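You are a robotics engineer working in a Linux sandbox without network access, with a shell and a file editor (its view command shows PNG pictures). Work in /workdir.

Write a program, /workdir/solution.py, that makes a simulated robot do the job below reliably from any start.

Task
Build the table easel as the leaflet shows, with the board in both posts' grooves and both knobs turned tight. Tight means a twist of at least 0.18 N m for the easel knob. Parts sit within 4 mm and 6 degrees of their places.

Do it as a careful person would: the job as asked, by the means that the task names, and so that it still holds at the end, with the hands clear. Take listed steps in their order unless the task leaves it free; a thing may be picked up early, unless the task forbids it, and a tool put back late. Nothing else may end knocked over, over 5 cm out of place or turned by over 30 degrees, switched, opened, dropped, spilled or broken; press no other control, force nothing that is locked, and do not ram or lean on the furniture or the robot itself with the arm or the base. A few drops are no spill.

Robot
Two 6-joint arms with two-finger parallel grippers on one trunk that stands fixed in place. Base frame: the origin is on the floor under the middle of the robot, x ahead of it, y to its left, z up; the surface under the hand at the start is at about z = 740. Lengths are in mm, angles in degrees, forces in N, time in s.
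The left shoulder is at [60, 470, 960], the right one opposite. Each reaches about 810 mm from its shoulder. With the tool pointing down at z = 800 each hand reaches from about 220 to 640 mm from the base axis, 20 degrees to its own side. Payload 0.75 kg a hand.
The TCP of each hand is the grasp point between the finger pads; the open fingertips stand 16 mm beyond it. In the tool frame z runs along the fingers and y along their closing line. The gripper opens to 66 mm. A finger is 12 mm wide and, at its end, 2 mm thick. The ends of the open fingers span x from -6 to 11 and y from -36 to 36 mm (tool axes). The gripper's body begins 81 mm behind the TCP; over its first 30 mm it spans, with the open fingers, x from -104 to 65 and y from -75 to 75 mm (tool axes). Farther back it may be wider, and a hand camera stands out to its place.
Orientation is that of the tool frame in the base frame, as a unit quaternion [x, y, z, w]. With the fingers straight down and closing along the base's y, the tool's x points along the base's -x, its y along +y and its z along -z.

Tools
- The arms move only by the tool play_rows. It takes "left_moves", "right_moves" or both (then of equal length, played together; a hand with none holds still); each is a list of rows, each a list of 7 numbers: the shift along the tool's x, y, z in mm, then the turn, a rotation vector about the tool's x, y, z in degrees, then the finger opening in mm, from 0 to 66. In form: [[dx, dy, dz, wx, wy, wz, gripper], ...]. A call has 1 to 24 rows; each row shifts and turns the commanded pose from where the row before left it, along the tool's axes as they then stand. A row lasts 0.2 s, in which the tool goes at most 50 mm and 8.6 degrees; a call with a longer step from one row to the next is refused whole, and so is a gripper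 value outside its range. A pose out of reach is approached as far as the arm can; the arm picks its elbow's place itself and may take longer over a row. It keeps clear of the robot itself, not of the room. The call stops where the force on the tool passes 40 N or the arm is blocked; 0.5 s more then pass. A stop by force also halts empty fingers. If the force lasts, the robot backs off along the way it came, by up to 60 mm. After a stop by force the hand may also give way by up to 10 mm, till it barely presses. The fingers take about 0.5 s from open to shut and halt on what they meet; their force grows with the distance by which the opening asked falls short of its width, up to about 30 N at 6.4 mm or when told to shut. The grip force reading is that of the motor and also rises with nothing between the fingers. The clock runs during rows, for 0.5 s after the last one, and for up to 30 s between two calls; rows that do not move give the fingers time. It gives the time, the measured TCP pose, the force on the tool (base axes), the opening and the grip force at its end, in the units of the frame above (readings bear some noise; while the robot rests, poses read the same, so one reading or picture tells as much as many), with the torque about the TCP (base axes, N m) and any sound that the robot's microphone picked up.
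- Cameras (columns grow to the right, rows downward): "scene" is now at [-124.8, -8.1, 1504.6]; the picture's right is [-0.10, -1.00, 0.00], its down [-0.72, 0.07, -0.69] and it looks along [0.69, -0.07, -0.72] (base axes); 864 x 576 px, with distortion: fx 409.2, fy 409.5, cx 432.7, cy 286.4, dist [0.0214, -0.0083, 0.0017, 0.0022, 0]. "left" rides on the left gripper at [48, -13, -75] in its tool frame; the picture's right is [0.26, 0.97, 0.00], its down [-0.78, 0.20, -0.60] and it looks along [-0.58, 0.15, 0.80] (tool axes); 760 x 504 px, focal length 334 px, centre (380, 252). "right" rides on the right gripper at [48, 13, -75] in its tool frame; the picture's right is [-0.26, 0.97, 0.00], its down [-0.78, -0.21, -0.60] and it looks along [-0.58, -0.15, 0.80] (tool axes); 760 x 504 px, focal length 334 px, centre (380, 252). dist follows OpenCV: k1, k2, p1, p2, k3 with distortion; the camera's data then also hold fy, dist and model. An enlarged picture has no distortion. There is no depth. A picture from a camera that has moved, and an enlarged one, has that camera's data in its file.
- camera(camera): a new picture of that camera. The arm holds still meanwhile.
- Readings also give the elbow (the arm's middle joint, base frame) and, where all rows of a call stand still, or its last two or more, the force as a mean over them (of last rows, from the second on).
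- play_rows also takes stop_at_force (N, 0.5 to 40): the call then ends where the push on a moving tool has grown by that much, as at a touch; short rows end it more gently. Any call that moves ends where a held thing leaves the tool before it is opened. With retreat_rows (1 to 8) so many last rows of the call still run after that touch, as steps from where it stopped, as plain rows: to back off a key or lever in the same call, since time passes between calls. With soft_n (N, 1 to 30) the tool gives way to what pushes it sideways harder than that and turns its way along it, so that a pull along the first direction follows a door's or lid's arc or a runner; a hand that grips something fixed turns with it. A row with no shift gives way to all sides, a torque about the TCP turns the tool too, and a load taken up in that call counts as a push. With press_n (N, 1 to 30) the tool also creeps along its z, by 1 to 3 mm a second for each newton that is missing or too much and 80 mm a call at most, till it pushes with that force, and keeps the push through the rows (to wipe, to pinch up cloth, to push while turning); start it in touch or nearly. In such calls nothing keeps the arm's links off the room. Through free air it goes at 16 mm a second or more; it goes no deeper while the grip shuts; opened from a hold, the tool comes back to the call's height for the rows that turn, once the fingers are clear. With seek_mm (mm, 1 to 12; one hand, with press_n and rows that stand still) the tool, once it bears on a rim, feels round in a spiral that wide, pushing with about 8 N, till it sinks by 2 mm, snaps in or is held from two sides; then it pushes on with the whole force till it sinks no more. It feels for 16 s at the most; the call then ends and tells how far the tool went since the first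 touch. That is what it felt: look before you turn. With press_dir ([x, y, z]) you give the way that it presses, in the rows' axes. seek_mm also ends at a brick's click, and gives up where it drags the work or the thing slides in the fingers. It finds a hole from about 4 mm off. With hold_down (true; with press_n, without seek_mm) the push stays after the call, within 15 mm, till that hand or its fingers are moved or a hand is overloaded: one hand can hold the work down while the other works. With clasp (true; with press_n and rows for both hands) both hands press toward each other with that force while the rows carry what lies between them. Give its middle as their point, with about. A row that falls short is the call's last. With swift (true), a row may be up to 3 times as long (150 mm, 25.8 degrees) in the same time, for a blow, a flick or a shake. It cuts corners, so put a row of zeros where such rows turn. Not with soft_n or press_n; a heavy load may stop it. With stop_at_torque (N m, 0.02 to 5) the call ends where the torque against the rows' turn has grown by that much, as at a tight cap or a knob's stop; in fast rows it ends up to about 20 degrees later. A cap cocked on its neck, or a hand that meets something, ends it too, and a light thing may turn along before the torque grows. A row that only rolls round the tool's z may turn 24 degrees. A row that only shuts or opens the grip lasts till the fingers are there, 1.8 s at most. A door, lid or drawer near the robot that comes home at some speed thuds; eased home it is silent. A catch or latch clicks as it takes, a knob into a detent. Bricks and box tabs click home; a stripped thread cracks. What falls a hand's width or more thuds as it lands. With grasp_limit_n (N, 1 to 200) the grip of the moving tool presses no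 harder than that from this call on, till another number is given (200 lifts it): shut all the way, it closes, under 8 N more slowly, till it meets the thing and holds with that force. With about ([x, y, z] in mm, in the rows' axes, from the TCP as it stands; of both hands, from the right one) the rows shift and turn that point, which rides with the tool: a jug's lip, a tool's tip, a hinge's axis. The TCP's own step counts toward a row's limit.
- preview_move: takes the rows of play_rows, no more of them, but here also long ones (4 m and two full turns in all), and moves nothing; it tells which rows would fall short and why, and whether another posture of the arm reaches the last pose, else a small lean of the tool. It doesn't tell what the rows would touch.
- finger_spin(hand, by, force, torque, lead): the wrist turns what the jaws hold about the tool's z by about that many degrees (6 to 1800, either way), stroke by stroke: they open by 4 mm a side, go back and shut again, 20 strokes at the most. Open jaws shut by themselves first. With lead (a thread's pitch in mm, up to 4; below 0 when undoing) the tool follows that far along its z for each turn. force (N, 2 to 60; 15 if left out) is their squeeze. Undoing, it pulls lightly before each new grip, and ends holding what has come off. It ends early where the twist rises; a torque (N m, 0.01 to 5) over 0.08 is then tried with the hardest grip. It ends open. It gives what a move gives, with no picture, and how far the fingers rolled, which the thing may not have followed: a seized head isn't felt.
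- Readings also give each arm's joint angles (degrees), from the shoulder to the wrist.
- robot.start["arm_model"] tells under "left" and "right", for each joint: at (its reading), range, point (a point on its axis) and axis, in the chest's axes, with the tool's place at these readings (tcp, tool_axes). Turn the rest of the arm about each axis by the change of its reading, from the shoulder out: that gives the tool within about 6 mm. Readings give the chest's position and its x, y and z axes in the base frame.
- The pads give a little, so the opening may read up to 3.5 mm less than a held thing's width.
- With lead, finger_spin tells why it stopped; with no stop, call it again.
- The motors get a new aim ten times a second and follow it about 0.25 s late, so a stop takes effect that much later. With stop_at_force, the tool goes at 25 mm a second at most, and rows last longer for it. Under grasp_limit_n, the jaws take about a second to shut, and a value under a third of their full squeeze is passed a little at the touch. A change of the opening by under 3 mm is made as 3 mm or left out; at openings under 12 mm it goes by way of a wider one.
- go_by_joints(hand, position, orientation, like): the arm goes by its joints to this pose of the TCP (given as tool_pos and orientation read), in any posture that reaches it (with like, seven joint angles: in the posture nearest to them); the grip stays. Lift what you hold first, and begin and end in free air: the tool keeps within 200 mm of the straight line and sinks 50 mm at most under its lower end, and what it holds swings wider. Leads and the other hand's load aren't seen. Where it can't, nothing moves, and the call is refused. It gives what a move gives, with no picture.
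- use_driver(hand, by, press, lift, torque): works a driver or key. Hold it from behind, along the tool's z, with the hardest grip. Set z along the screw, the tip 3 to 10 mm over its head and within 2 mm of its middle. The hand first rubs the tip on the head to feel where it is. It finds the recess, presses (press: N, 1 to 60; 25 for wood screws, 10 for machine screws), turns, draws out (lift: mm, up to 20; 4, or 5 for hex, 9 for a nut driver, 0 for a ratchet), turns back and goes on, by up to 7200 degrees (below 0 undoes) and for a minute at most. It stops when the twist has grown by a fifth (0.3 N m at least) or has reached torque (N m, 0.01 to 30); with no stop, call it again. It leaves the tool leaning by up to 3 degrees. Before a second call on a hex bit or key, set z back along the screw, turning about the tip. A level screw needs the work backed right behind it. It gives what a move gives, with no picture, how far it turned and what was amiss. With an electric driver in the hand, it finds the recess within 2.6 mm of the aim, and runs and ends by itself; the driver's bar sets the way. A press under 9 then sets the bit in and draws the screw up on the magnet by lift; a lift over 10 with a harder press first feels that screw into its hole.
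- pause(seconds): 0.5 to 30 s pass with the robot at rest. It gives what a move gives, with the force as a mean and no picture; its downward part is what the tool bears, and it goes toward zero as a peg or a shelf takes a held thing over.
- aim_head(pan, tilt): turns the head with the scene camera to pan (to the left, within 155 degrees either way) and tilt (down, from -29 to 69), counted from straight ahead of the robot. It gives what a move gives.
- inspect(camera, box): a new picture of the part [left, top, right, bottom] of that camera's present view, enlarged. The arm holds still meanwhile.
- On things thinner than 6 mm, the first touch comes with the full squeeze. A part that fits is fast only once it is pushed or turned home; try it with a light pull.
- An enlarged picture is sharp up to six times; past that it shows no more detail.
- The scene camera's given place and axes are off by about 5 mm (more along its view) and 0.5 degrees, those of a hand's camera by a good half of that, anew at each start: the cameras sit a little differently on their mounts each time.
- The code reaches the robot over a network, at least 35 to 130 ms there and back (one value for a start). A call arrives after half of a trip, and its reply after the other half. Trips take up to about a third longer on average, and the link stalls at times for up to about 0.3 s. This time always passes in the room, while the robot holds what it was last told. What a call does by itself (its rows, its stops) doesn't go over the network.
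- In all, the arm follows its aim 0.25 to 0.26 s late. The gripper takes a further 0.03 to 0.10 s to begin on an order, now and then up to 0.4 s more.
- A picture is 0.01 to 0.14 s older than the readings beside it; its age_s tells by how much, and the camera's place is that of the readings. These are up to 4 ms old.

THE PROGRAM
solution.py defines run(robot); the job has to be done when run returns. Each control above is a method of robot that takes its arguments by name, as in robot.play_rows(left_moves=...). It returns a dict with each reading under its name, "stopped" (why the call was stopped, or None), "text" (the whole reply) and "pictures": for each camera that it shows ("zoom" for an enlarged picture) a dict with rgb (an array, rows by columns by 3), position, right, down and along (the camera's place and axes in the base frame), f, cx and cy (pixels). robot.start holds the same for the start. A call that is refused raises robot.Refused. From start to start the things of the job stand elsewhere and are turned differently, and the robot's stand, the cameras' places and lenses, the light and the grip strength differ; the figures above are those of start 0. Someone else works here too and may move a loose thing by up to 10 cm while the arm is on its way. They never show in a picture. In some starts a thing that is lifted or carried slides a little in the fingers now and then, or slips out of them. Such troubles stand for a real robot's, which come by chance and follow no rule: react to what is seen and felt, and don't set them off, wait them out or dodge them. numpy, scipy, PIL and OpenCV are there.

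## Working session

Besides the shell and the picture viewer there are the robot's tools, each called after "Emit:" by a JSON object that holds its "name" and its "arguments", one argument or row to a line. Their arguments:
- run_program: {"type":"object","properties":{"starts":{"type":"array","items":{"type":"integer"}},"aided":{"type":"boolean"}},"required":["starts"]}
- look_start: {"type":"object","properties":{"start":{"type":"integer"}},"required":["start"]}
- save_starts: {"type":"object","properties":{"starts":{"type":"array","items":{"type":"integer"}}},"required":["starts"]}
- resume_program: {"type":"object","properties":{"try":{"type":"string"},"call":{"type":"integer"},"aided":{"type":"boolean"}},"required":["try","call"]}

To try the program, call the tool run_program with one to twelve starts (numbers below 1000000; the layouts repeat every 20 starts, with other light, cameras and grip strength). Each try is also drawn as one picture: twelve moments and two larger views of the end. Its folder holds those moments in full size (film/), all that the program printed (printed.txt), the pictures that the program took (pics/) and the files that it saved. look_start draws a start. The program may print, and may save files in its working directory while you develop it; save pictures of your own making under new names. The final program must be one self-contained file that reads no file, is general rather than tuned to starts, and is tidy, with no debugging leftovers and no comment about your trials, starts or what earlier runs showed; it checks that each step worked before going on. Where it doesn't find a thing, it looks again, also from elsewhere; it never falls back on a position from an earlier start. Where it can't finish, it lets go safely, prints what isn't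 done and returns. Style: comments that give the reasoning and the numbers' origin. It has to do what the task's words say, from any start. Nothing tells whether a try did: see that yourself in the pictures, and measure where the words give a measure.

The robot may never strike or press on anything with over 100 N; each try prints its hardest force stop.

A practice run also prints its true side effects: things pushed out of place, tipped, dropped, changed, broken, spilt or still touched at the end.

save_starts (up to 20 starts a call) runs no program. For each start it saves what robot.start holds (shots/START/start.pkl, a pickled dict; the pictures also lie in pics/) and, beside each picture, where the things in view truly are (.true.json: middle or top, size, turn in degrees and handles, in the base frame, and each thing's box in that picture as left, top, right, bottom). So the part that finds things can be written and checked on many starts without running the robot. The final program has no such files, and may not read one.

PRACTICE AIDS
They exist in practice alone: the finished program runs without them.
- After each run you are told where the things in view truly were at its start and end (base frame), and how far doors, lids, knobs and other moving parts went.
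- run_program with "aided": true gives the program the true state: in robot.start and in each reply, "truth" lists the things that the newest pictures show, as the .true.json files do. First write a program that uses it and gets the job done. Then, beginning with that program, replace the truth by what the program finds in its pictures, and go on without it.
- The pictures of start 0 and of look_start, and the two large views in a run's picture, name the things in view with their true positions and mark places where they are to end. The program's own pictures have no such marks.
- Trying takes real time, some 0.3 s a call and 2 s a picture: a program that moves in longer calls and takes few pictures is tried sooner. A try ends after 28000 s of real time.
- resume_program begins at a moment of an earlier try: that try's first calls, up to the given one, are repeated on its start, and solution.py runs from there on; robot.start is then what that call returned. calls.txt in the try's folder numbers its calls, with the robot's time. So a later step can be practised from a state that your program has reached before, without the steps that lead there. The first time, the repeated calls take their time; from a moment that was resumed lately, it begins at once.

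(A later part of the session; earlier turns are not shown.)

```bash
cd /workdir; wc -l src/*.py; cat src/60_eyes.py
```

```text
    97 src/10_geometry.py
   310 src/20_shapes.py
   350 src/30_vision.py
    61 src/40_kinematics.py
   263 src/50_arm.py
   454 src/60_eyes.py
   559 src/70_plan.py
   449 src/80_skills.py
   334 src/90_job.py
  2877 total

# ---------------------------------------------------------------------------
# What is known of the room, and how it is found and kept up to date.
# ---------------------------------------------------------------------------

KIT = dict(tray=2, base=1, board=1, roll=1, rail=1, post=2, fork=2, cup=2, knob=2)
WORK_AREA = ((180, -700), (720, 700))      # what the hands can reach of the table
FIRM = 0.4      # of a thing that is where it should be, about twice this share of edges is found; of others half
SOUND = 0.66    # the same for all the things in a picture together, when the camera is where it should be
# Sunlight is some 14 % warmer than the room's light. Gains for a picture as it is balanced, for a sunny patch in it,
# and for the shade in a sunny one.
LIGHTS = np.array([(1, 1, 1), (0.94, 1, 1.07), (1.07, 1, 0.94)])


def turns(axis, count, first=np.eye(4)):
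    return [turn(axis, 360 * k / count) @ first for k in range(count)]


# The ways each thing can rest, that of the kit as delivered first. Those that share a silhouette
# form a group, listed with the turn after which that silhouette repeats.
RESTS = dict(
    tray=[(180, [np.eye(4)])],
    base=[(180, turns(Z, 2))],
    board=[(180, [turn(X, -90)])],
    roll=[(180, [turn(Y, 90)])],
    rail=[(180, [np.eye(4)]), (180, [turn(X, 90)])],
    post=[(180, [r for roll in turns(Z, 4) for r in turns(Z, 2, turn(Y, -90) @ roll)]), (90, turns(Z, 4))],
    fork=[(180, turns(Z, 2, turn(X, -90))), (180, turns(Z, 2, turn(Y, 90))), (180, [np.eye(4), turn(X, 180)])],
    cup=[(1, [np.eye(4)]), (1, [turn(X, 180)]), (180, turns(Z, 2, turn(Y, 90)))],
    knob=[(1, [turn(Z, a) @ up for up in (np.eye(4), turn(X, 180)) for a in (0, 20, 40)]), (180, turns(Z, 2, turn(Y, 90))),
          (360, [turn(Y, 50)])])        # on the rims of its hub and its head
# Turned in these ways, a thing fills the same outline: only a stud, a groove, a notch or holes tell them apart.
TWINS = dict(base=turns(Z, 2), fork=turns(Y, 2), post=[flip @ spin for flip in turns(Y, 2) for spin in turns(Z, 4)])


def resting(shape, rotation):
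    """The pose with this rotation that has the shape's middle over the origin and its lowest point on z = 0."""
    centred = rotation @ shift(*-shape.middle)
    return shift(0, 0, -apply(centred, shape.corners)[:, 2].min()) @ centred


def middle(body):
    return apply(body.pose, body.shape.middle)


def corners(body):
    return apply(body.pose, body.shape.corners)


def covers(body, point, margin=0.0):
    """Whether a point lies over a flat, oblong body."""
    local = apply(inverse(body.pose), [*point[:2], TABLE])
    return bool(np.all(np.abs(local[:2]) < body.shape.corners[:, :2].max(0) + margin))


Trial = namedtuple("Trial", "score found support firmness local bounds")
Find = namedtuple("Find", "support thing view")


class Room:
    def __init__(self, robot):
        self.robot = robot
        self.arms = [Arm(robot, hand) for hand in SIDE]
        self.head = Body("head")
        self.things, self.lost, self.unseen = [], [], []
        self.near_edge = None

    @property
    def base(self):
        return next(thing for thing in self.things + self.lost if thing.name == "base")

    def all(self, kind):
        return [thing for thing in self.things if thing.name == kind]

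    def holder(self, thing):
        return next((arm for arm in self.arms if arm.held is thing), None)

    def bodies(self):
        return self.things + [body for arm in self.arms for body in arm.bodies]

    # -- pictures

    def fit_camera(self, arm):
        """The hand's camera sits some mm off its stated place; the fingers in its picture tell by how much."""
        picture = self.robot.camera(camera=arm.hand)["pictures"][arm.hand]
        arm.balance = white_balance(picture["rgb"])
        arm.camera.local = inverse(forward(arm.side, arm.q)) @ stated_pose(picture)
        arm.camera.allow(2.5, 0.3)
        Fit([View(picture, arm.camera)], arm.fingers, [arm.camera])

    def hand_view(self, arm):
        return View(self.robot.camera(camera=arm.hand)["pictures"][arm.hand], arm.camera, balance=arm.balance)

    def face_table(self):
        self.robot.aim_head(pan=0, tilt=52)         # from 750 mm above the table and 550 mm short of its middle
        picture = self.robot.camera(camera="scene")["pictures"]["scene"]
        self.whole = View(picture, self.head, stated_pose(picture))
        left, top, right, bottom = self.box(cuboid(*zip(*WORK_AREA), [TABLE]), 0)
        self.balance = white_balance(picture["rgb"][top:bottom, left:right])

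    def box(self, points, margin):
        """The part of the scene camera's picture round these points, in its shape and enlarged six times at most."""
        pixels, depth = self.whole.project(points)
        size = self.whole.size
        spare = margin * self.whole.focal[0] / depth.mean()
        extent = size * np.clip(((np.ptp(pixels, axis=0) + 2 * spare) / size).max(), 1 / 6, 1)
        corner = np.clip((pixels.min(0) + pixels.max(0) - extent) / 2, 0, size - extent)
        return [int(v) for v in (*corner, *(corner + extent))]

    def scene_view(self, points, margin=30):
        picture = self.robot.inspect(camera="scene", box=self.box(points, margin))["pictures"]["zoom"]
        return View(picture, self.head, stated_pose(picture), self.balance)

    def wide_view(self):
        return self.scene_view(cuboid(*zip(*WORK_AREA), [TABLE]), 0)

    # -- following what is known

    def fit(self, views, arms=()):
        """Fits all parts, and the hands that took pictures, to these views."""
        fingers = [finger for arm in arms for finger in arm.fingers]
        return Fit(views, self.parts() + fingers, self.parts() + [arm.tool for arm in arms], self.bodies())

    def look(self, arms, spots=(), wanted=()):
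        """Takes a picture from each of these hands and an enlarged one round each group of points, and learns
        from them where things are and how the arms are off. The `wanted` things have to show where expected."""
        views = [self.hand_view(arm) for arm in arms] + [self.scene_view(points) for points in spots]
        for arm in arms:
            arm.before_look()
        fit, still = self.fit(views, arms), [part for part in self.parts() if not self.holder(part)]
        adrift = [(arm, view) for arm, view in zip(arms, views) if fit.support(still, [view]) < SOUND]
        if adrift:
            trace_fit(fit, "adrift")
            fit.undo()
            for arm, view in adrift:
                self.relocate(arm, view, [t.body for t in fit.traces if t.view is view and t.body in still])
            fit = self.fit(views, arms)
        astray = [thing for thing in wanted if fit.firmness(thing) < FIRM]
        if astray:
            trace_fit(fit, "astray")
            carried = any(thing.seat for thing in astray) and fit.firmness(self.base) < FIRM
            fit.undo()
            for thing in dict.fromkeys([self.base] * bool(carried) + astray):
                self.refind(thing, views)
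            fit = self.fit(views, arms)
        trace_fit(fit)
        missed = [f"the {thing.name}" for thing in astray if fit.firmness(thing) < FIRM]
        if missed or not wanted and fit.support(still) < SOUND:
            fit.undo()
            raise Trouble(f"{' or '.join(missed) or 'something'} isn't where it was expected")
        for arm in arms:
            arm.learn(fit)
        for thing in self.things:
            if fit.lengths([thing])[0] > 40:
                thing.doubt = thing.play
        return views

    def relocate(self, arm, view, things):
        """A hand's picture doesn't match these things. If the head sees them in their places, the arm may be
        farther off than was thought. The fit is begun from all round its pose, and taken if it then matches well."""
        witness = Fit([self.wide_view()], things, things, self.bodies())
        witness.undo()
        if witness.support(things) < SOUND + 0.08:
            note("   relocate: things have moved", round(witness.support(things), 2))
            return
        expected, covariance = arm.tool.local, arm.covariance
        arm.covariance = covariance + 0.3 * np.diag(arm.SPREAD ** 2)
        arm.before_look()
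        results = []
        for offset in 12 * np.r_[np.zeros((1, 3)), np.eye(3), -np.eye(3)]:
            arm.tool.local = shift(*offset) @ expected
            fit = Fit([view], things, [arm.tool], self.bodies())
            results.append((fit.score(*things), fit.support(things), arm.tool.local, fit))
        score, support, best, fit = max(results, key=lambda result: result[0])
        note("   relocate", arm.hand, round(score), round(support, 2), difference(best, expected))
        if support > SOUND + 0.08 and score > 60:
            arm.tool.local, fit.starts = best, [expected]
            arm.learn(fit)
        else:
            arm.tool.local, arm.covariance = expected, covariance
        arm.before_look()

    def refind(self, thing, views):
        """Tries poses round the expected one: a held part slides and swings between the pads, a loose one shifts
        on its floor, and one in its seat has a little play. Its own guesses are tried too, free of its bounds,
        and for a loose part that fits poorly those in which it lies on something."""
        expected, bounds, holder = thing.local, thing.bounds, self.holder(thing)
        if holder:
            down = -holder.tool.pose[2, :3] * (1, 0, 1)
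            guesses = [shift(*down * slide) @ turn(Y, swing, PINCH) @ expected
                       for slide in (-5, 0, 6, 12) for swing in (0, -7, 7, -15, 15, -25, 25)]
            spread = np.array([3, 0.5, 3, 1.5, 4, 1.5])
        else:
            centre, step = (bounds[0], 4) if thing.seat else (expected, 9)
            guesses = [expected] + [shift(x, y) @ centre for x, y in itertools.product((0, -step, step), repeat=2)]
            spread = np.array([4, 4, 2, 2, 2, 10 if thing.name == "knob" else 4])
        results = [self.trial(thing, views, guess, spread, bounds) for guess in guesses]
        results += [result for guess in thing.guesses if (result := self.trial(thing, views, guess, spread)).support > 0.5]
        if not thing.parent and thing is not self.base and max(result.firmness for result in results) < 2 * FIRM:
            thing.local = expected
            results += self.tumble(thing, views)
        best = max(results, key=lambda result: (result.firmness >= FIRM, result.score - 15 * (result.bounds is not bounds)))
        found = best.firmness >= FIRM
        note("   refind", thing.name, found, difference(best.local, expected, thing.pivot), "free" * (best.bounds is not bounds), round(best.firmness, 2))
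        thing.local, thing.bounds = (best.local, best.bounds) if found else (expected, bounds)
        thing.seat = thing.seat if thing.bounds else None
        thing.loosen(1, 1)
        return found

    def trial(self, thing, views, guess, spread, bounds=None):
        """Fits a thing from a guess that may be off by `spread`."""
        thing.local, thing.bounds = guess, bounds
        thing.confine()
        thing.doubt = np.diag(np.minimum(spread, (bounds[2] - bounds[1]) / 2 if bounds else spread) ** 2.0 + 1e-6)
        fit = Fit(views, [thing], [thing], self.bodies())
        found, expected = fit.lengths([thing])
        return Trial(fit.score(thing), found, found / max(expected, thing.shape.radius * 3),
                     fit.firmness(thing) * (found > 20), thing.local, bounds)

    def tumble(self, thing, views):
        """Trials of a thing that has fallen on or against others. It is tipped every way, and moved along the line
        of sight till it lies on top of them. With so much freedom, only a good match that is in nothing else counts."""
        start, centre = thing.pose, middle(thing)
        sight = unit(views[-1].pose[:3, 3] - centre)
        others = placed([FURNITURE] + [other for other in self.things if other is not thing])
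        tips = [np.eye(4)] + [turn(t[:3, 0], angle, centre) for angle, count in ((10, 6), (22, 10)) for t in turns(Z, count)]
        results = []
        for tip in tips:
            where = shift(*-15 * sight) @ tip @ start
            while clearance([(thing.shape, where)], others, 0) < -1:
                where = shift(*3 * sight) @ where
            results.append(self.trial(thing, views, where, np.array([5, 5, 5, 4, 4, 4])))
        for result in sorted(results, key=lambda result: -result.score)[:3]:       # ribs and cradles aren't known
            results += [self.trial(thing, views, shift(*up * sight) @ result.local, np.full(6, 3)) for up in (0, 12)]
        return [result for result in results if result.firmness > 1.3 * FIRM and result.support > 0.58
                and clearance([(thing.shape, result.local)], others, 0) > -5]

    def turned_over(self, thing, views, margin):
        """Tries a thing's twins at one and the same pose, so that only their differences count, and takes the one
        that is better by `margin` mm of edge. Gives whether that is another than was thought."""
        own, doubt, bounds, centre = thing.local, thing.doubt, thing.bounds, shift(*thing.shape.middle)
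        twins = [own @ centre @ twin @ inverse(centre) for twin in TWINS.get(thing.name, [np.eye(4)])]
        results = [self.trial(thing, views, twin, np.zeros(6)) for twin in twins]
        best = max(results, key=lambda result: result.score)
        turned = best.score > results[0].score + 2 * margin and best.found > results[0].found + margin
        note("   twins", thing.name, [(round(r.score), round(r.found)) for r in results], turned)
        thing.local, thing.doubt, thing.bounds = (best.local, doubt, None) if turned else (own, doubt, bounds)
        thing.seat = thing.seat if thing.bounds else None
        return turned

    def stands(self, thing, views, length=0.0):
        """Whether these views show a thing just where it is thought to be, with at least so many mm of its edges."""
        fit = Fit(views, [thing], [thing], self.bodies())
        there = fit.firmness(thing) >= FIRM and fit.lengths([thing])[0] >= length
        if not there:
            fit.undo()
        return there

    def review(self):
        """With the arms out of the way: what isn't where it was thought to be is looked for anew.
        The base comes first, since the parts in it go with it."""
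        wide = self.wide_view()
        for tray in self.all("tray"):
            self.follow_tray(tray, wide)
        fit = self.fit([wide])
        trace_fit(fit)
        doubtful = [part for part in self.parts()
                    if not self.holder(part) and (part.guesses or fit.firmness(part) < 1.5 * FIRM)]
        fit.undo()      # the wide picture is too coarse to improve on the closer ones
        self.unseen = []
        for part in sorted(doubtful, key=lambda part: part.name != "base"):
            if self.base in self.lost and self.base in part.lineage():
                continue
            views = [self.scene_view(corners(part))]
            for guess in part.guesses:
                points = apply(part.pose @ inverse(part.local) @ guess, part.shape.corners)
                if not any(view.shows(points).all() for view in views):
                    views.append(self.scene_view(points))
            if not self.refind(part, views):
                self.lose(part, wide)
            part.guesses = []
        self.complete(wide, self.scene_view)

    def lose(self, part, wide):
        """A part that has been seen in its seat may be hidden there by glare or shade.
        It is taken to have left only if one like it turns up elsewhere."""
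        note("   lost", part.name, middle(part), bool(part.seat))
        if part.seat and not part.guesses:
            find = self.search(part.name, wide, self.scene_view, 0.7)
            if find and np.linalg.norm(middle(find.thing) - middle(part)) > 30:
                part.pose = find.thing.pose
                part.lay(find.thing.flat)
            else:
                self.unseen.append(part)
            return
        self.things.remove(part)
        self.lost.append(part)
        part.seat = None
        if part is self.base:
            self.complete(wide, self.scene_view)

    def follow_tray(self, tray, wide):
        """A tray's pale edges are faint, so it is taken to have moved only if it fits much better elsewhere."""
        if Fit([wide], [tray], [tray], self.bodies()).support([tray]) < 0.3:
            self.things.remove(tray)
            find = self.search("tray", wide, self.scene_view)
            self.add(find.thing if find else tray)

    def missing(self):
        return [kind for kind, count in KIT.items() for _ in range(count - len(self.all(kind)))]

    def complete(self, wide, close_up):
        """Looks for all that is missing; for what was lost, first where it was last seen. A post and the rail look
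        much alike, so among them the best match comes first. Gives the views in which things were found."""
        for thing in self.lost[:]:
            if thing.name in self.missing():
                view = close_up(corners(thing))
                if view.shows(corners(thing)).all() and self.stands(thing, [view], thing.shape.radius * 2):
                    self.lost.remove(thing)
                    self.things.append(thing)
        bars = ("post", "rail")
        views = self.gather(wide, close_up, bars)
        while finds := [find for kind in bars if kind in self.missing() and (find := self.search(kind, wide, close_up))]:
            best = max(finds, key=lambda find: find.support)
            self.add(best.thing)
            views.append(best.view)
        return views

    def gather(self, wide, close_up, sure):
        """Looks once for each thing that is missing. For the kinds in `sure` a fair match isn't enough."""
        views = []
        for kind in self.missing():
            if find := self.search(kind, wide, close_up, 0.8 if kind in sure else 0.5):
                self.add(find.thing)
                views.append(find.view)
        return views

    def recount(self):
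        """The loose parts are looked for as if they had never been seen, in case one was mistaken.
        Where that brings no sure match, what was known of them still counts."""
        loose = [part for part in self.parts() if not part.parent and part is not self.base]
        self.things = [thing for thing in self.things if thing not in loose]
        wide = self.wide_view()
        self.gather(wide, self.scene_view, KIT)
        self.lost += [part for part in loose if part.name in self.missing()
                      and all(np.linalg.norm(middle(part) - middle(other)) > 12 for other in self.parts())]
        self.complete(wide, self.scene_view)

    # -- finding things

    def floor(self, kind, point):
        """The height that a thing rests at there. The board's ribs are 12 mm high, the roll's cradle 2 mm."""
        if kind not in ("tray", "base"):
            if any(covers(base, point) for base in self.all("base")):
                return BASE_TOP
            if any(covers(tray, point) for tray in self.all("tray")):
                return TRAY_FLOOR + dict(board=12, roll=2).get(kind, 0)
        return TABLE

    def area(self):
        """The trays stand a little in from the table's near edge; its wooden front lies nearer than they."""
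        if self.near_edge is None and len(self.all("tray")) == 2:
            self.near_edge = min(corners(tray)[:, 0].min() for tray in self.all("tray"))
        return ((self.near_edge - 12, WORK_AREA[0][1]), WORK_AREA[1]) if self.near_edge else WORK_AREA

    def parts(self):
        return [thing for thing in self.things if thing.name != "tray"]

    def candidates(self, kind, wide, close_up):
        """Things of this kind, lying flat, that might explain a patch of its colour in the view `wide`.
        Each comes with the share of its edges that its closer view bears out; an unusual way to rest counts less."""
        shape, eye, tried = SHAPES[kind], wide.pose[:3, 3], []
        for gains, (group, (period, rotations)) in itertools.product(LIGHTS, enumerate(RESTS[kind])):
            rest = resting(shape, rotations[0])
            usual = TABLE if kind in ("tray", "base") else TRAY_FLOOR + 12 * (kind == "board")
            lift = apply(rest, shape.middle)[2]
            for x, y, angle in sightings(wide, gains, shape, rest, usual, period, self.area(), self.things)[:6]:
                if any(group == other and np.hypot(x - a, y - b) < 8 for other, a, b in tried):
                    continue
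                tried.append((group, x, y))
                ray = np.array([x, y, usual + lift]) - eye
                spot = eye + ray * (BASE_TOP + lift - eye[2]) / ray[2]
                floor = self.floor(kind, spot if self.floor(kind, spot) == BASE_TOP else (x, y))
                spot = eye + ray * (floor + lift - eye[2]) / ray[2]
                place = shift(*spot[:2], floor) @ turn(Z, angle)
                view = close_up(apply(place @ rest, shape.corners))
                tests = [self.test(kind, place @ resting(shape, rotation), view) for rotation in rotations]
                _, support, thing = max(tests, key=lambda test: test[0])
                self.turned_over(thing, [view], 0)
                ray = middle(thing) - view.pose[:3, 3]
                thing.pose = shift(*ray * (floor + lift - middle(thing)[2]) / ray[2]) @ thing.pose      # back on its floor
                thing.lay()
                note("   cand", kind, group, gains[0], np.round([x, y, angle], 2), np.round(support, 2))
                yield Find(support - 0.05 * bool(group), thing, view)

    def search(self, kind, wide, close_up, least=0.5):
        """The best find of one more thing of this kind, or None; `close_up` gives a view of some points. Of a thing
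        that lies flat some nine tenths of the edges are found, and of a post taken for the rail up to 0.7.
        One that was lost may lie tipped."""
        finds, fallen = [], kind != "base" and any(thing.name == kind for thing in self.lost)
        for find in self.candidates(kind, wide, close_up):
            finds.append(find)
            if find.support > max(least, 0.85 if fallen else 0.7):
                break
        else:
            for _, thing, view in sorted(finds, key=lambda find: -find.support)[:4] if fallen else ():
                tipped = Body(kind, thing.shape, thing.local)
                tipped.allow(0, 0, thing.shape.middle)
                if trials := self.tumble(tipped, [view]):
                    best = max(trials, key=lambda trial: trial.score)
                    tipped.local = best.local
                    self.turned_over(tipped, [view], 0)
                    tipped.lay(flat=False)
                    note("   tipped", kind, middle(tipped), round(best.support, 2))
                    finds.append(Find(best.support - 0.08, tipped, view))
        least = 0.35 if kind == "tray" else least
        return max((find for find in finds if find.support > least), key=lambda find: find.support, default=None)

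    def add(self, found):
        """A thing that was lost keeps its body, so that whatever is attached to it follows."""
        thing = next((thing for thing in self.lost if thing.name == found.name), found)
        if thing is not found:
            self.lost.remove(thing)
            note("   found", thing.name, middle(found), found.pose[2, :3])
            thing.pose = found.pose
            thing.lay(found.flat)
        self.things.append(thing)

    def test(self, kind, where, view):
        """How well a thing fits near this pose: its score, the share of its edges that is found, and its body.
        The camera's place is least sure along its view, by a hundredth, so in a second fit the thing may go that way."""
        thing = Body(kind, SHAPES[kind], where)
        thing.allow((6, 6, 0), (0, 0, 12 if kind == "knob" else 5), thing.shape.middle)
        Fit([view], [thing], [thing], self.bodies())
        sight = middle(thing) - view.pose[:3, 3]
        thing.doubt = variances((0.7, 0.7, 0), (0, 0, 0.7)) + block_diag(np.outer(sight, sight) / 100 ** 2, np.zeros((3, 3)))
        fit = Fit([view], [thing], [thing], self.bodies())
        found, expected = fit.lengths([thing])
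        return fit.score(thing), found / max(expected, thing.shape.radius * 3), thing

    def take_stock(self):
        """Finds the kit. Things of known size on a level table also show how the head's camera is off."""
        self.things, self.lost, self.near_edge = [], [], None
        wide = self.wide_view()
        views = self.complete(wide, self.scene_view)
        self.head.allow((5, 5, 7), 0.5, wide.pose[:3, 3])
        for things, free in ((self.parts(), [self.head]), (self.all("tray"), [])):
            for thing in things:
                thing.doubt = variances((8, 8, 0), (0, 0, 3))
            if things:
                Fit(views, things, things + free, self.bodies())
        for thing in self.things:
            thing.doubt = thing.play
        self.near_edge = None       # to be taken anew from the trays as they are now known
```

```bash
cd /workdir; cat src/50_arm.py
```

```text
# ---------------------------------------------------------------------------
# An arm: where it truly is, and how to bring it somewhere in spite of sag and friction.
# ---------------------------------------------------------------------------

class Trouble(Exception):
    """A step went wrong; the hands can be freed and the step tried anew."""


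class Arm:
    """`q` holds the joint readings, `tool` is the body at the tool's true pose.

    The two differ by `errors`: six joint offsets, the shift and turn of the shoulder, a shift of the TCP,
    and a leftover that holds only near the present posture. Each look improves them (a Kalman filter)."""
    # The readings are said to be some mm and 2 to 6 degrees off; nearly all of that sits in the wrist.
    SPREAD = np.r_[0.8, 0.8, 0.8, 3, 3, 3, 9, 6, 4, 0.4, 0.4, 0.5, 1, 1, 1, 0.7, 0.7, 0.7, 0.18, 0.18, 0.18]
    # Link masses (kg) at their centres, for arms of this build: (joint before the link, mass, centre).
    MASSES = ((1, 0.8, (30, 0, 200)), (2, 0.32, (110, 0, 0)), (3, 0.4, (270, 0, 0)), (4, 0.12, (30, 0, 0)),
              (5, 0.65, (110, 0, 15)))
    SOFTNESS = np.array([0.7, 0.14, 0.15, 0.7, 0.45, 0])     # degrees that a joint gives for each N m
    FRICTION = np.array([0.26, 0.72, 0.48, 0.16, 0.1, 0.3])  # degrees by which a moving joint trails its aim
    SCATTER = np.array([0.04, 0.05, 0.05, 0.2, 0.15, 0.25])  # degrees by which it misses even so
    LEARNING = np.array([0.4, 0.4, 0.35, 0.12, 0.12, 0.12])  # the wrist's misses are mostly chance

    def __init__(self, robot, hand):
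        self.robot, self.hand, self.side = robot, hand, SIDE[hand]
        self.mirror = np.array([-self.side, 1, 1, -self.side, 1, -self.side])
        self.errors, self.covariance = np.zeros(len(self.SPREAD)), np.diag(self.SPREAD ** 2)
        self.trails = np.array([-self.FRICTION, self.FRICTION])      # going down and going up
        self.tool = Body("tool", palm_shape(self.side))
        self.camera = Body("camera", parent=self.tool)
        self.fingers = [Body("finger", finger_shape(s), parent=self.tool) for s in (-1, 1)]
        self.limbs = [Body("upper arm", UPPER_ARM_SHAPE), Body("forearm", FOREARM_SHAPE)]
        self.bodies = [self.tool, *self.fingers, *self.limbs]
        self.q = self.aim = None
        self.held = self.grasp = self.origin = self.lifted = None     # a part, how and from where it was taken
        self.read(robot.start)
        self.grip = self.opening

    # -- where it is

    def read(self, reply):
        self.opening = reply[self.hand + "_grip_width"]
        for finger, s in zip(self.fingers, (-1, 1)):
            finger.local = shift(0, s * self.opening / 2, 0)
        # Joints and pose are both rounded; together they give the joints more finely.
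        joints = np.array(reply[self.hand + "_joint angles"])[[0, 1, 3, 4, 5, 6]] * self.mirror
        reading = pose(Rotation.from_quat(reply[self.hand + "_orientation"]).as_matrix(), reply[self.hand + "_tool_pos"])
        system = np.r_[jacobian(self.side, joints), 0.7 * np.eye(6)]
        miss = np.r_[difference(reading, forward(self.side, joints)), np.zeros(6)]
        q = joints + np.linalg.lstsq(system, miss, rcond=None)[0]
        if self.q is not None:
            kept = np.ones(len(self.SPREAD))
            kept[-6:] = np.exp(-np.abs(q - self.q).max() / 40)       # the leftover fades over some 40 degrees
            self.errors = self.errors * kept
            self.covariance = self.covariance * np.outer(kept, kept) + np.diag((1 - kept ** 2) * self.SPREAD ** 2)
        self.q = q
        self.update_bodies()

    def update_bodies(self):
        self.tool.local = self.model(self.q)
        for limb, where in zip(self.limbs, self.limb_poses(self.q)):
            limb.local = where

    def model(self, q, errors=None):
        e = self.errors if errors is None else errors
        tool = twist(e[6:12], shoulder(self.side)) @ forward(self.side, q + e[:6]) @ shift(*e[12:15])
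        return twist(e[15:], tool[:3, 3]) @ tool

    def limb_poses(self, q):
        frames = links(self.side, q + self.errors[:6])
        return frames[1], frames[3]

    def postures(self, tool, margin=0.0):
        """The joint readings at which the tool truly has this pose."""
        e = self.errors
        plain = inverse(twist(e[6:12], shoulder(self.side))) @ twist(-e[15:], tool[:3, 3]) @ tool @ shift(*-e[12:15])
        found = [q - e[:6] for q in postures(self.side, plain)]
        return [q for q in found if np.all((q > JOINT_LOW + margin) & (q < JOINT_HIGH - margin))]

    def posture(self, tool, near, margin=0.0):
        """The same, in the posture that `near` has, or None."""
        q = min(self.postures(tool, margin), key=lambda q: np.abs(q - near).sum(), default=None)
        return q if q is not None and np.abs(q - near).max() < 70 else None

    def before_look(self):
        self.covariance[-6:, -6:] += 0.06 * np.diag(self.SPREAD[-6:] ** 2)
        self.gradient = np.array([difference(self.model(self.q, self.errors + step), self.tool.local) / 0.01
                                  for step in 0.01 * np.eye(len(self.errors))]).T
        self.tool.doubt = self.gradient @ self.covariance @ self.gradient.T

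    def learn(self, fit):
        gain = self.covariance @ self.gradient.T @ np.linalg.inv(self.tool.doubt)
        self.errors = self.errors + gain @ fit.moved(self.tool)
        self.covariance = self.covariance - gain @ (self.tool.doubt - fit.doubt(self.tool)) @ gain.T
        self.errors[15:] += difference(self.tool.local, self.model(self.q))      # what the linear step missed
        self.update_bodies()

    # -- how it moves

    def sag(self, q):
        frames = links(self.side, q)
        torque = np.zeros(6)
        for j, (f, axis) in enumerate(zip(frames, JOINT_AXES)):
            for k, mass, centre in self.MASSES:
                if k >= j:
                    torque[j] += np.cross(apply(frames[k], centre) - f[:3, 3], -9.81e-3 * mass * Z) @ f[:3, :3] @ axis
        return self.SOFTNESS * torque

    def aim_for(self, q, going=0.0):
        """The aim that brings the joints to q as they go this way, or that keeps them there."""
        share = np.clip(going / 0.06, -0.5, 0.5) + 0.5
        return q - self.sag(q) + share * self.trails[1] + (1 - share) * self.trails[0]

    def speeds(self, q, point):
        """The shift of a point of the tool for a degree of each joint."""
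        speeds = jacobian(self.side, q + self.errors[:6])
        return speeds[:3] + np.cross(np.radians(speeds[3:].T), self.model(q)[:3, :3] @ point).T

    def lead(self, q, force, point=PINCH):
        """How far the aims must lie beyond q for a point of the tool to push with this force."""
        return self.SOFTNESS * np.degrees(force @ self.speeds(q, point)) / 1000

    def aims_along(self, path):
        """Each joint's aim leads it by its friction."""
        going = np.diff(path, axis=0)
        return [self.aim_for(q, way) for q, way in zip(path, [going[0], *going])]

    def jump(self, q, halvings=3):
        """Goes by the joints. The robot refuses wide swings, so those are made in halves."""
        aim = self.aim_for(q, q - self.q)
        tool = forward(self.side, aim)
        try:
            reply = self.robot.go_by_joints(hand=self.hand, position=tool[:3, 3].tolist(),
                                            orientation=Rotation.from_matrix(tool[:3, :3]).as_quat().tolist(),
                                            like=np.insert(q * self.mirror, 2, 0).tolist())
        except self.robot.Refused as refusal:
            if not halvings:
                raise Trouble(f"the {self.hand} arm can't go there: {refusal}")
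            self.jump((self.q + q) / 2, halvings - 1)
            return self.jump(q, halvings - 1)
        self.aim = aim
        self.take(reply)

    def take(self, reply):
        self.read(reply)
        if reply["stopped"]:
            self.aim = None
            raise Trouble(f"the {self.hand} arm was stopped: {reply['stopped']}")

    def rows(self, aims):
        """Rows are steps from the commanded pose, which is unknown after a stop till a jump sets it anew."""
        if self.aim is None:
            self.jump(self.q)
        tools = [forward(self.side, aim) for aim in (self.aim, *aims)]
        self.aim = aims[-1]
        steps = [inverse(a) @ b for a, b in zip(tools, tools[1:])]
        return [[*step[:3, 3].tolist(), *rotvec(step).tolist(), float(self.grip)] for step in steps]

    def play(self, aims):
        rows = self.rows(aims)
        for start in range(0, len(rows), 24):
            try:
                self.take(self.robot.play_rows(**{self.hand + "_moves": rows[start:start + 24]}))
            except self.robot.Refused as refusal:
                self.aim = None
                raise Trouble(f"the {self.hand} arm can't move so: {refusal}")

    def trace(self, tools, near, margin=1.0):
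        """The postures, one following from the other, for a run of poses; None if one is out of reach."""
        path = [near]
        for tool in tools:
            path.append(self.posture(tool, path[-1], margin))
            if path[-1] is None:
                return None
        return path[1:]

    def move(self, *tools, point=(0, 0, 0), pace=6.0, free=True):
        """Takes the tool's `point` in straight lines through its places in `tools`, by `pace` mm a row.
        At the end the aims fall back, so that the joints rest unstrained and don't creep."""
        steps = [self.tool.pose]
        for tool in tools:
            distance, angle = gap(tool, steps[-1], point)
            count = int(max(distance / pace, 3 * angle / pace)) + 1
            steps += [blend(steps[-1], tool, k / count, point) for k in range(1, count + 1)]
        path = self.trace(steps, self.q)
        if path is None:
            raise Trouble(f"the {self.hand} arm doesn't reach along its way")
        aims = self.aims_along(path)
        self.play(aims[len(path) == 2:] + [aims[-1]] * 2 + [self.aim_for(path[-1])] * 2)
        if free:
            self.learn_friction(path[-1], path[-1] - path[-2])

    def learn_friction(self, wanted, going):
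        """Only a move in free air tells how large the friction is."""
        miss = np.clip(wanted - self.q, -0.5, 0.5) * self.LEARNING * (np.abs(going) > 0.03)
        self.trails += miss * np.where([going < 0, going > 0], 1.0, 0.3)
        half = np.clip((self.trails[1] - self.trails[0]) / 2, 0.5 * self.FRICTION, 1.8 * self.FRICTION)
        self.trails = self.trails.mean(0) + np.array([-half, half])

    def nudge(self, tool, points, free=True):
        """A move of a few mm that brings the tool's `points` to their places in `tool`. Each joint that moves
        adds its own scatter, so only those are used that do more good than harm; the others keep their aims."""
        here, speeds = self.tool.pose, jacobian(self.side, self.q + self.errors[:6])
        weights = np.array([1, 1, 0.5]) / np.sqrt(len(points))      # height matters less; a degree counts as 0.7 mm
        system = np.vstack([(speeds[:3].T + np.cross(np.radians(speeds[3:].T), here[:3, :3] @ p)).T * weights[:, None]
                            for p in points] + [0.7 * speeds[3:]])
        miss = np.r_[((apply(tool, points) - apply(here, points)) * weights).ravel(), 0.7 * difference(tool, here)[3:]]
        choices = []
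        for used in np.array(list(itertools.product((0, 1), repeat=6)))[1:]:
            step = np.linalg.lstsq(system * used, miss, rcond=None)[0] * used
            choices.append((np.sum((system @ step - miss) ** 2) + np.sum((system * used * self.SCATTER) ** 2), step))
        step = min(choices, key=lambda choice: choice[0])[1]
        path = np.linspace(self.q, self.q + step, int(np.linalg.norm(miss) / 1.5) + 2)
        aims = self.aims_along(path)[len(path) == 2:]
        aims += [aims[-1]] * 2 + [self.aim_for(path[-1])] * 2
        self.play([aim if self.aim is None else np.where(step == 0, self.aim, aim) for aim in aims])
        note("      nudge", step, "miss", self.q - path[-1])
        if free:
            self.learn_friction(path[-1], step)

    def settle(self, tool, points, tolerance, tries):
        for _ in range(tries):
            miss = (apply(tool, points) - apply(self.tool.pose, points)) * (1, 1, 0.5)
            if np.linalg.norm(miss, axis=1).max() < tolerance and gap(tool, self.tool.pose)[1] < 1.2:
                return
            self.nudge(tool, points)

    def press(self, point, forces, shake):
        """Pushes straight down at a point of the tool, row by row with these forces. Aiming lower instead would
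        push sideways too, as the joints differ in softness. Waist and wrist shake the point by `shake` mm."""
        speeds = self.speeds(self.q, point)
        going = np.zeros(6)
        going[1:3] = np.linalg.lstsq(speeds[:, 1:3], -Z, rcond=None)[0]
        swing = (self.FRICTION + np.minimum(shake / np.linalg.norm(speeds, axis=0), shake)) * (1, 0, 0, 1, 1, 1) * (shake > 0)
        periods = np.array([7, 1, 1, 9, 11, 5])
        aims = [self.aim_for(self.q, going) + self.lead(self.q, -force * Z, point) + swing * np.sin(2 * np.pi * k / periods)
                for k, force in enumerate(forces)]
        self.play(aims + [self.aim_for(self.q, going) + self.lead(self.q, -forces[-1] * Z, point)] * 2)

    def roll(self, angle, push=0.0):
        """Turns the last joint alone while the hand pushes down with `push` N. Gives the twist in N m that
        the joint's motor then holds, its own friction included."""
        if self.aim is None:
            self.jump(self.q)
        start = self.aim_for(self.q) + self.lead(self.q, -push * Z)
        start[5] = self.aim[5]
        count = int(abs(angle) / 18) + 1
        rows = self.rows([start]) + [[0, 0, 0, 0, 0, angle / count, float(self.grip)]] * count
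        self.aim = start + (0, 0, 0, 0, 0, angle)
        reply = self.robot.play_rows(**{self.hand + "_moves": rows})
        self.take(reply)
        return -np.dot(reply[self.hand + "_moment"], forward(self.side, self.q)[:3, 2])

    def relax(self):
        """Takes the strain out of the joints where they stand."""
        rest = self.aim_for(self.q)
        self.play(np.linspace(rest if self.aim is None else self.aim, rest, 5)[1:])

    def set_grip(self, opening, force=200):
        self.grip = opening
        still = [0, 0, 0, 0, 0, 0, float(opening)]
        self.take(self.robot.play_rows(**{self.hand + "_moves": [still] * 3}, grasp_limit_n=force))
```

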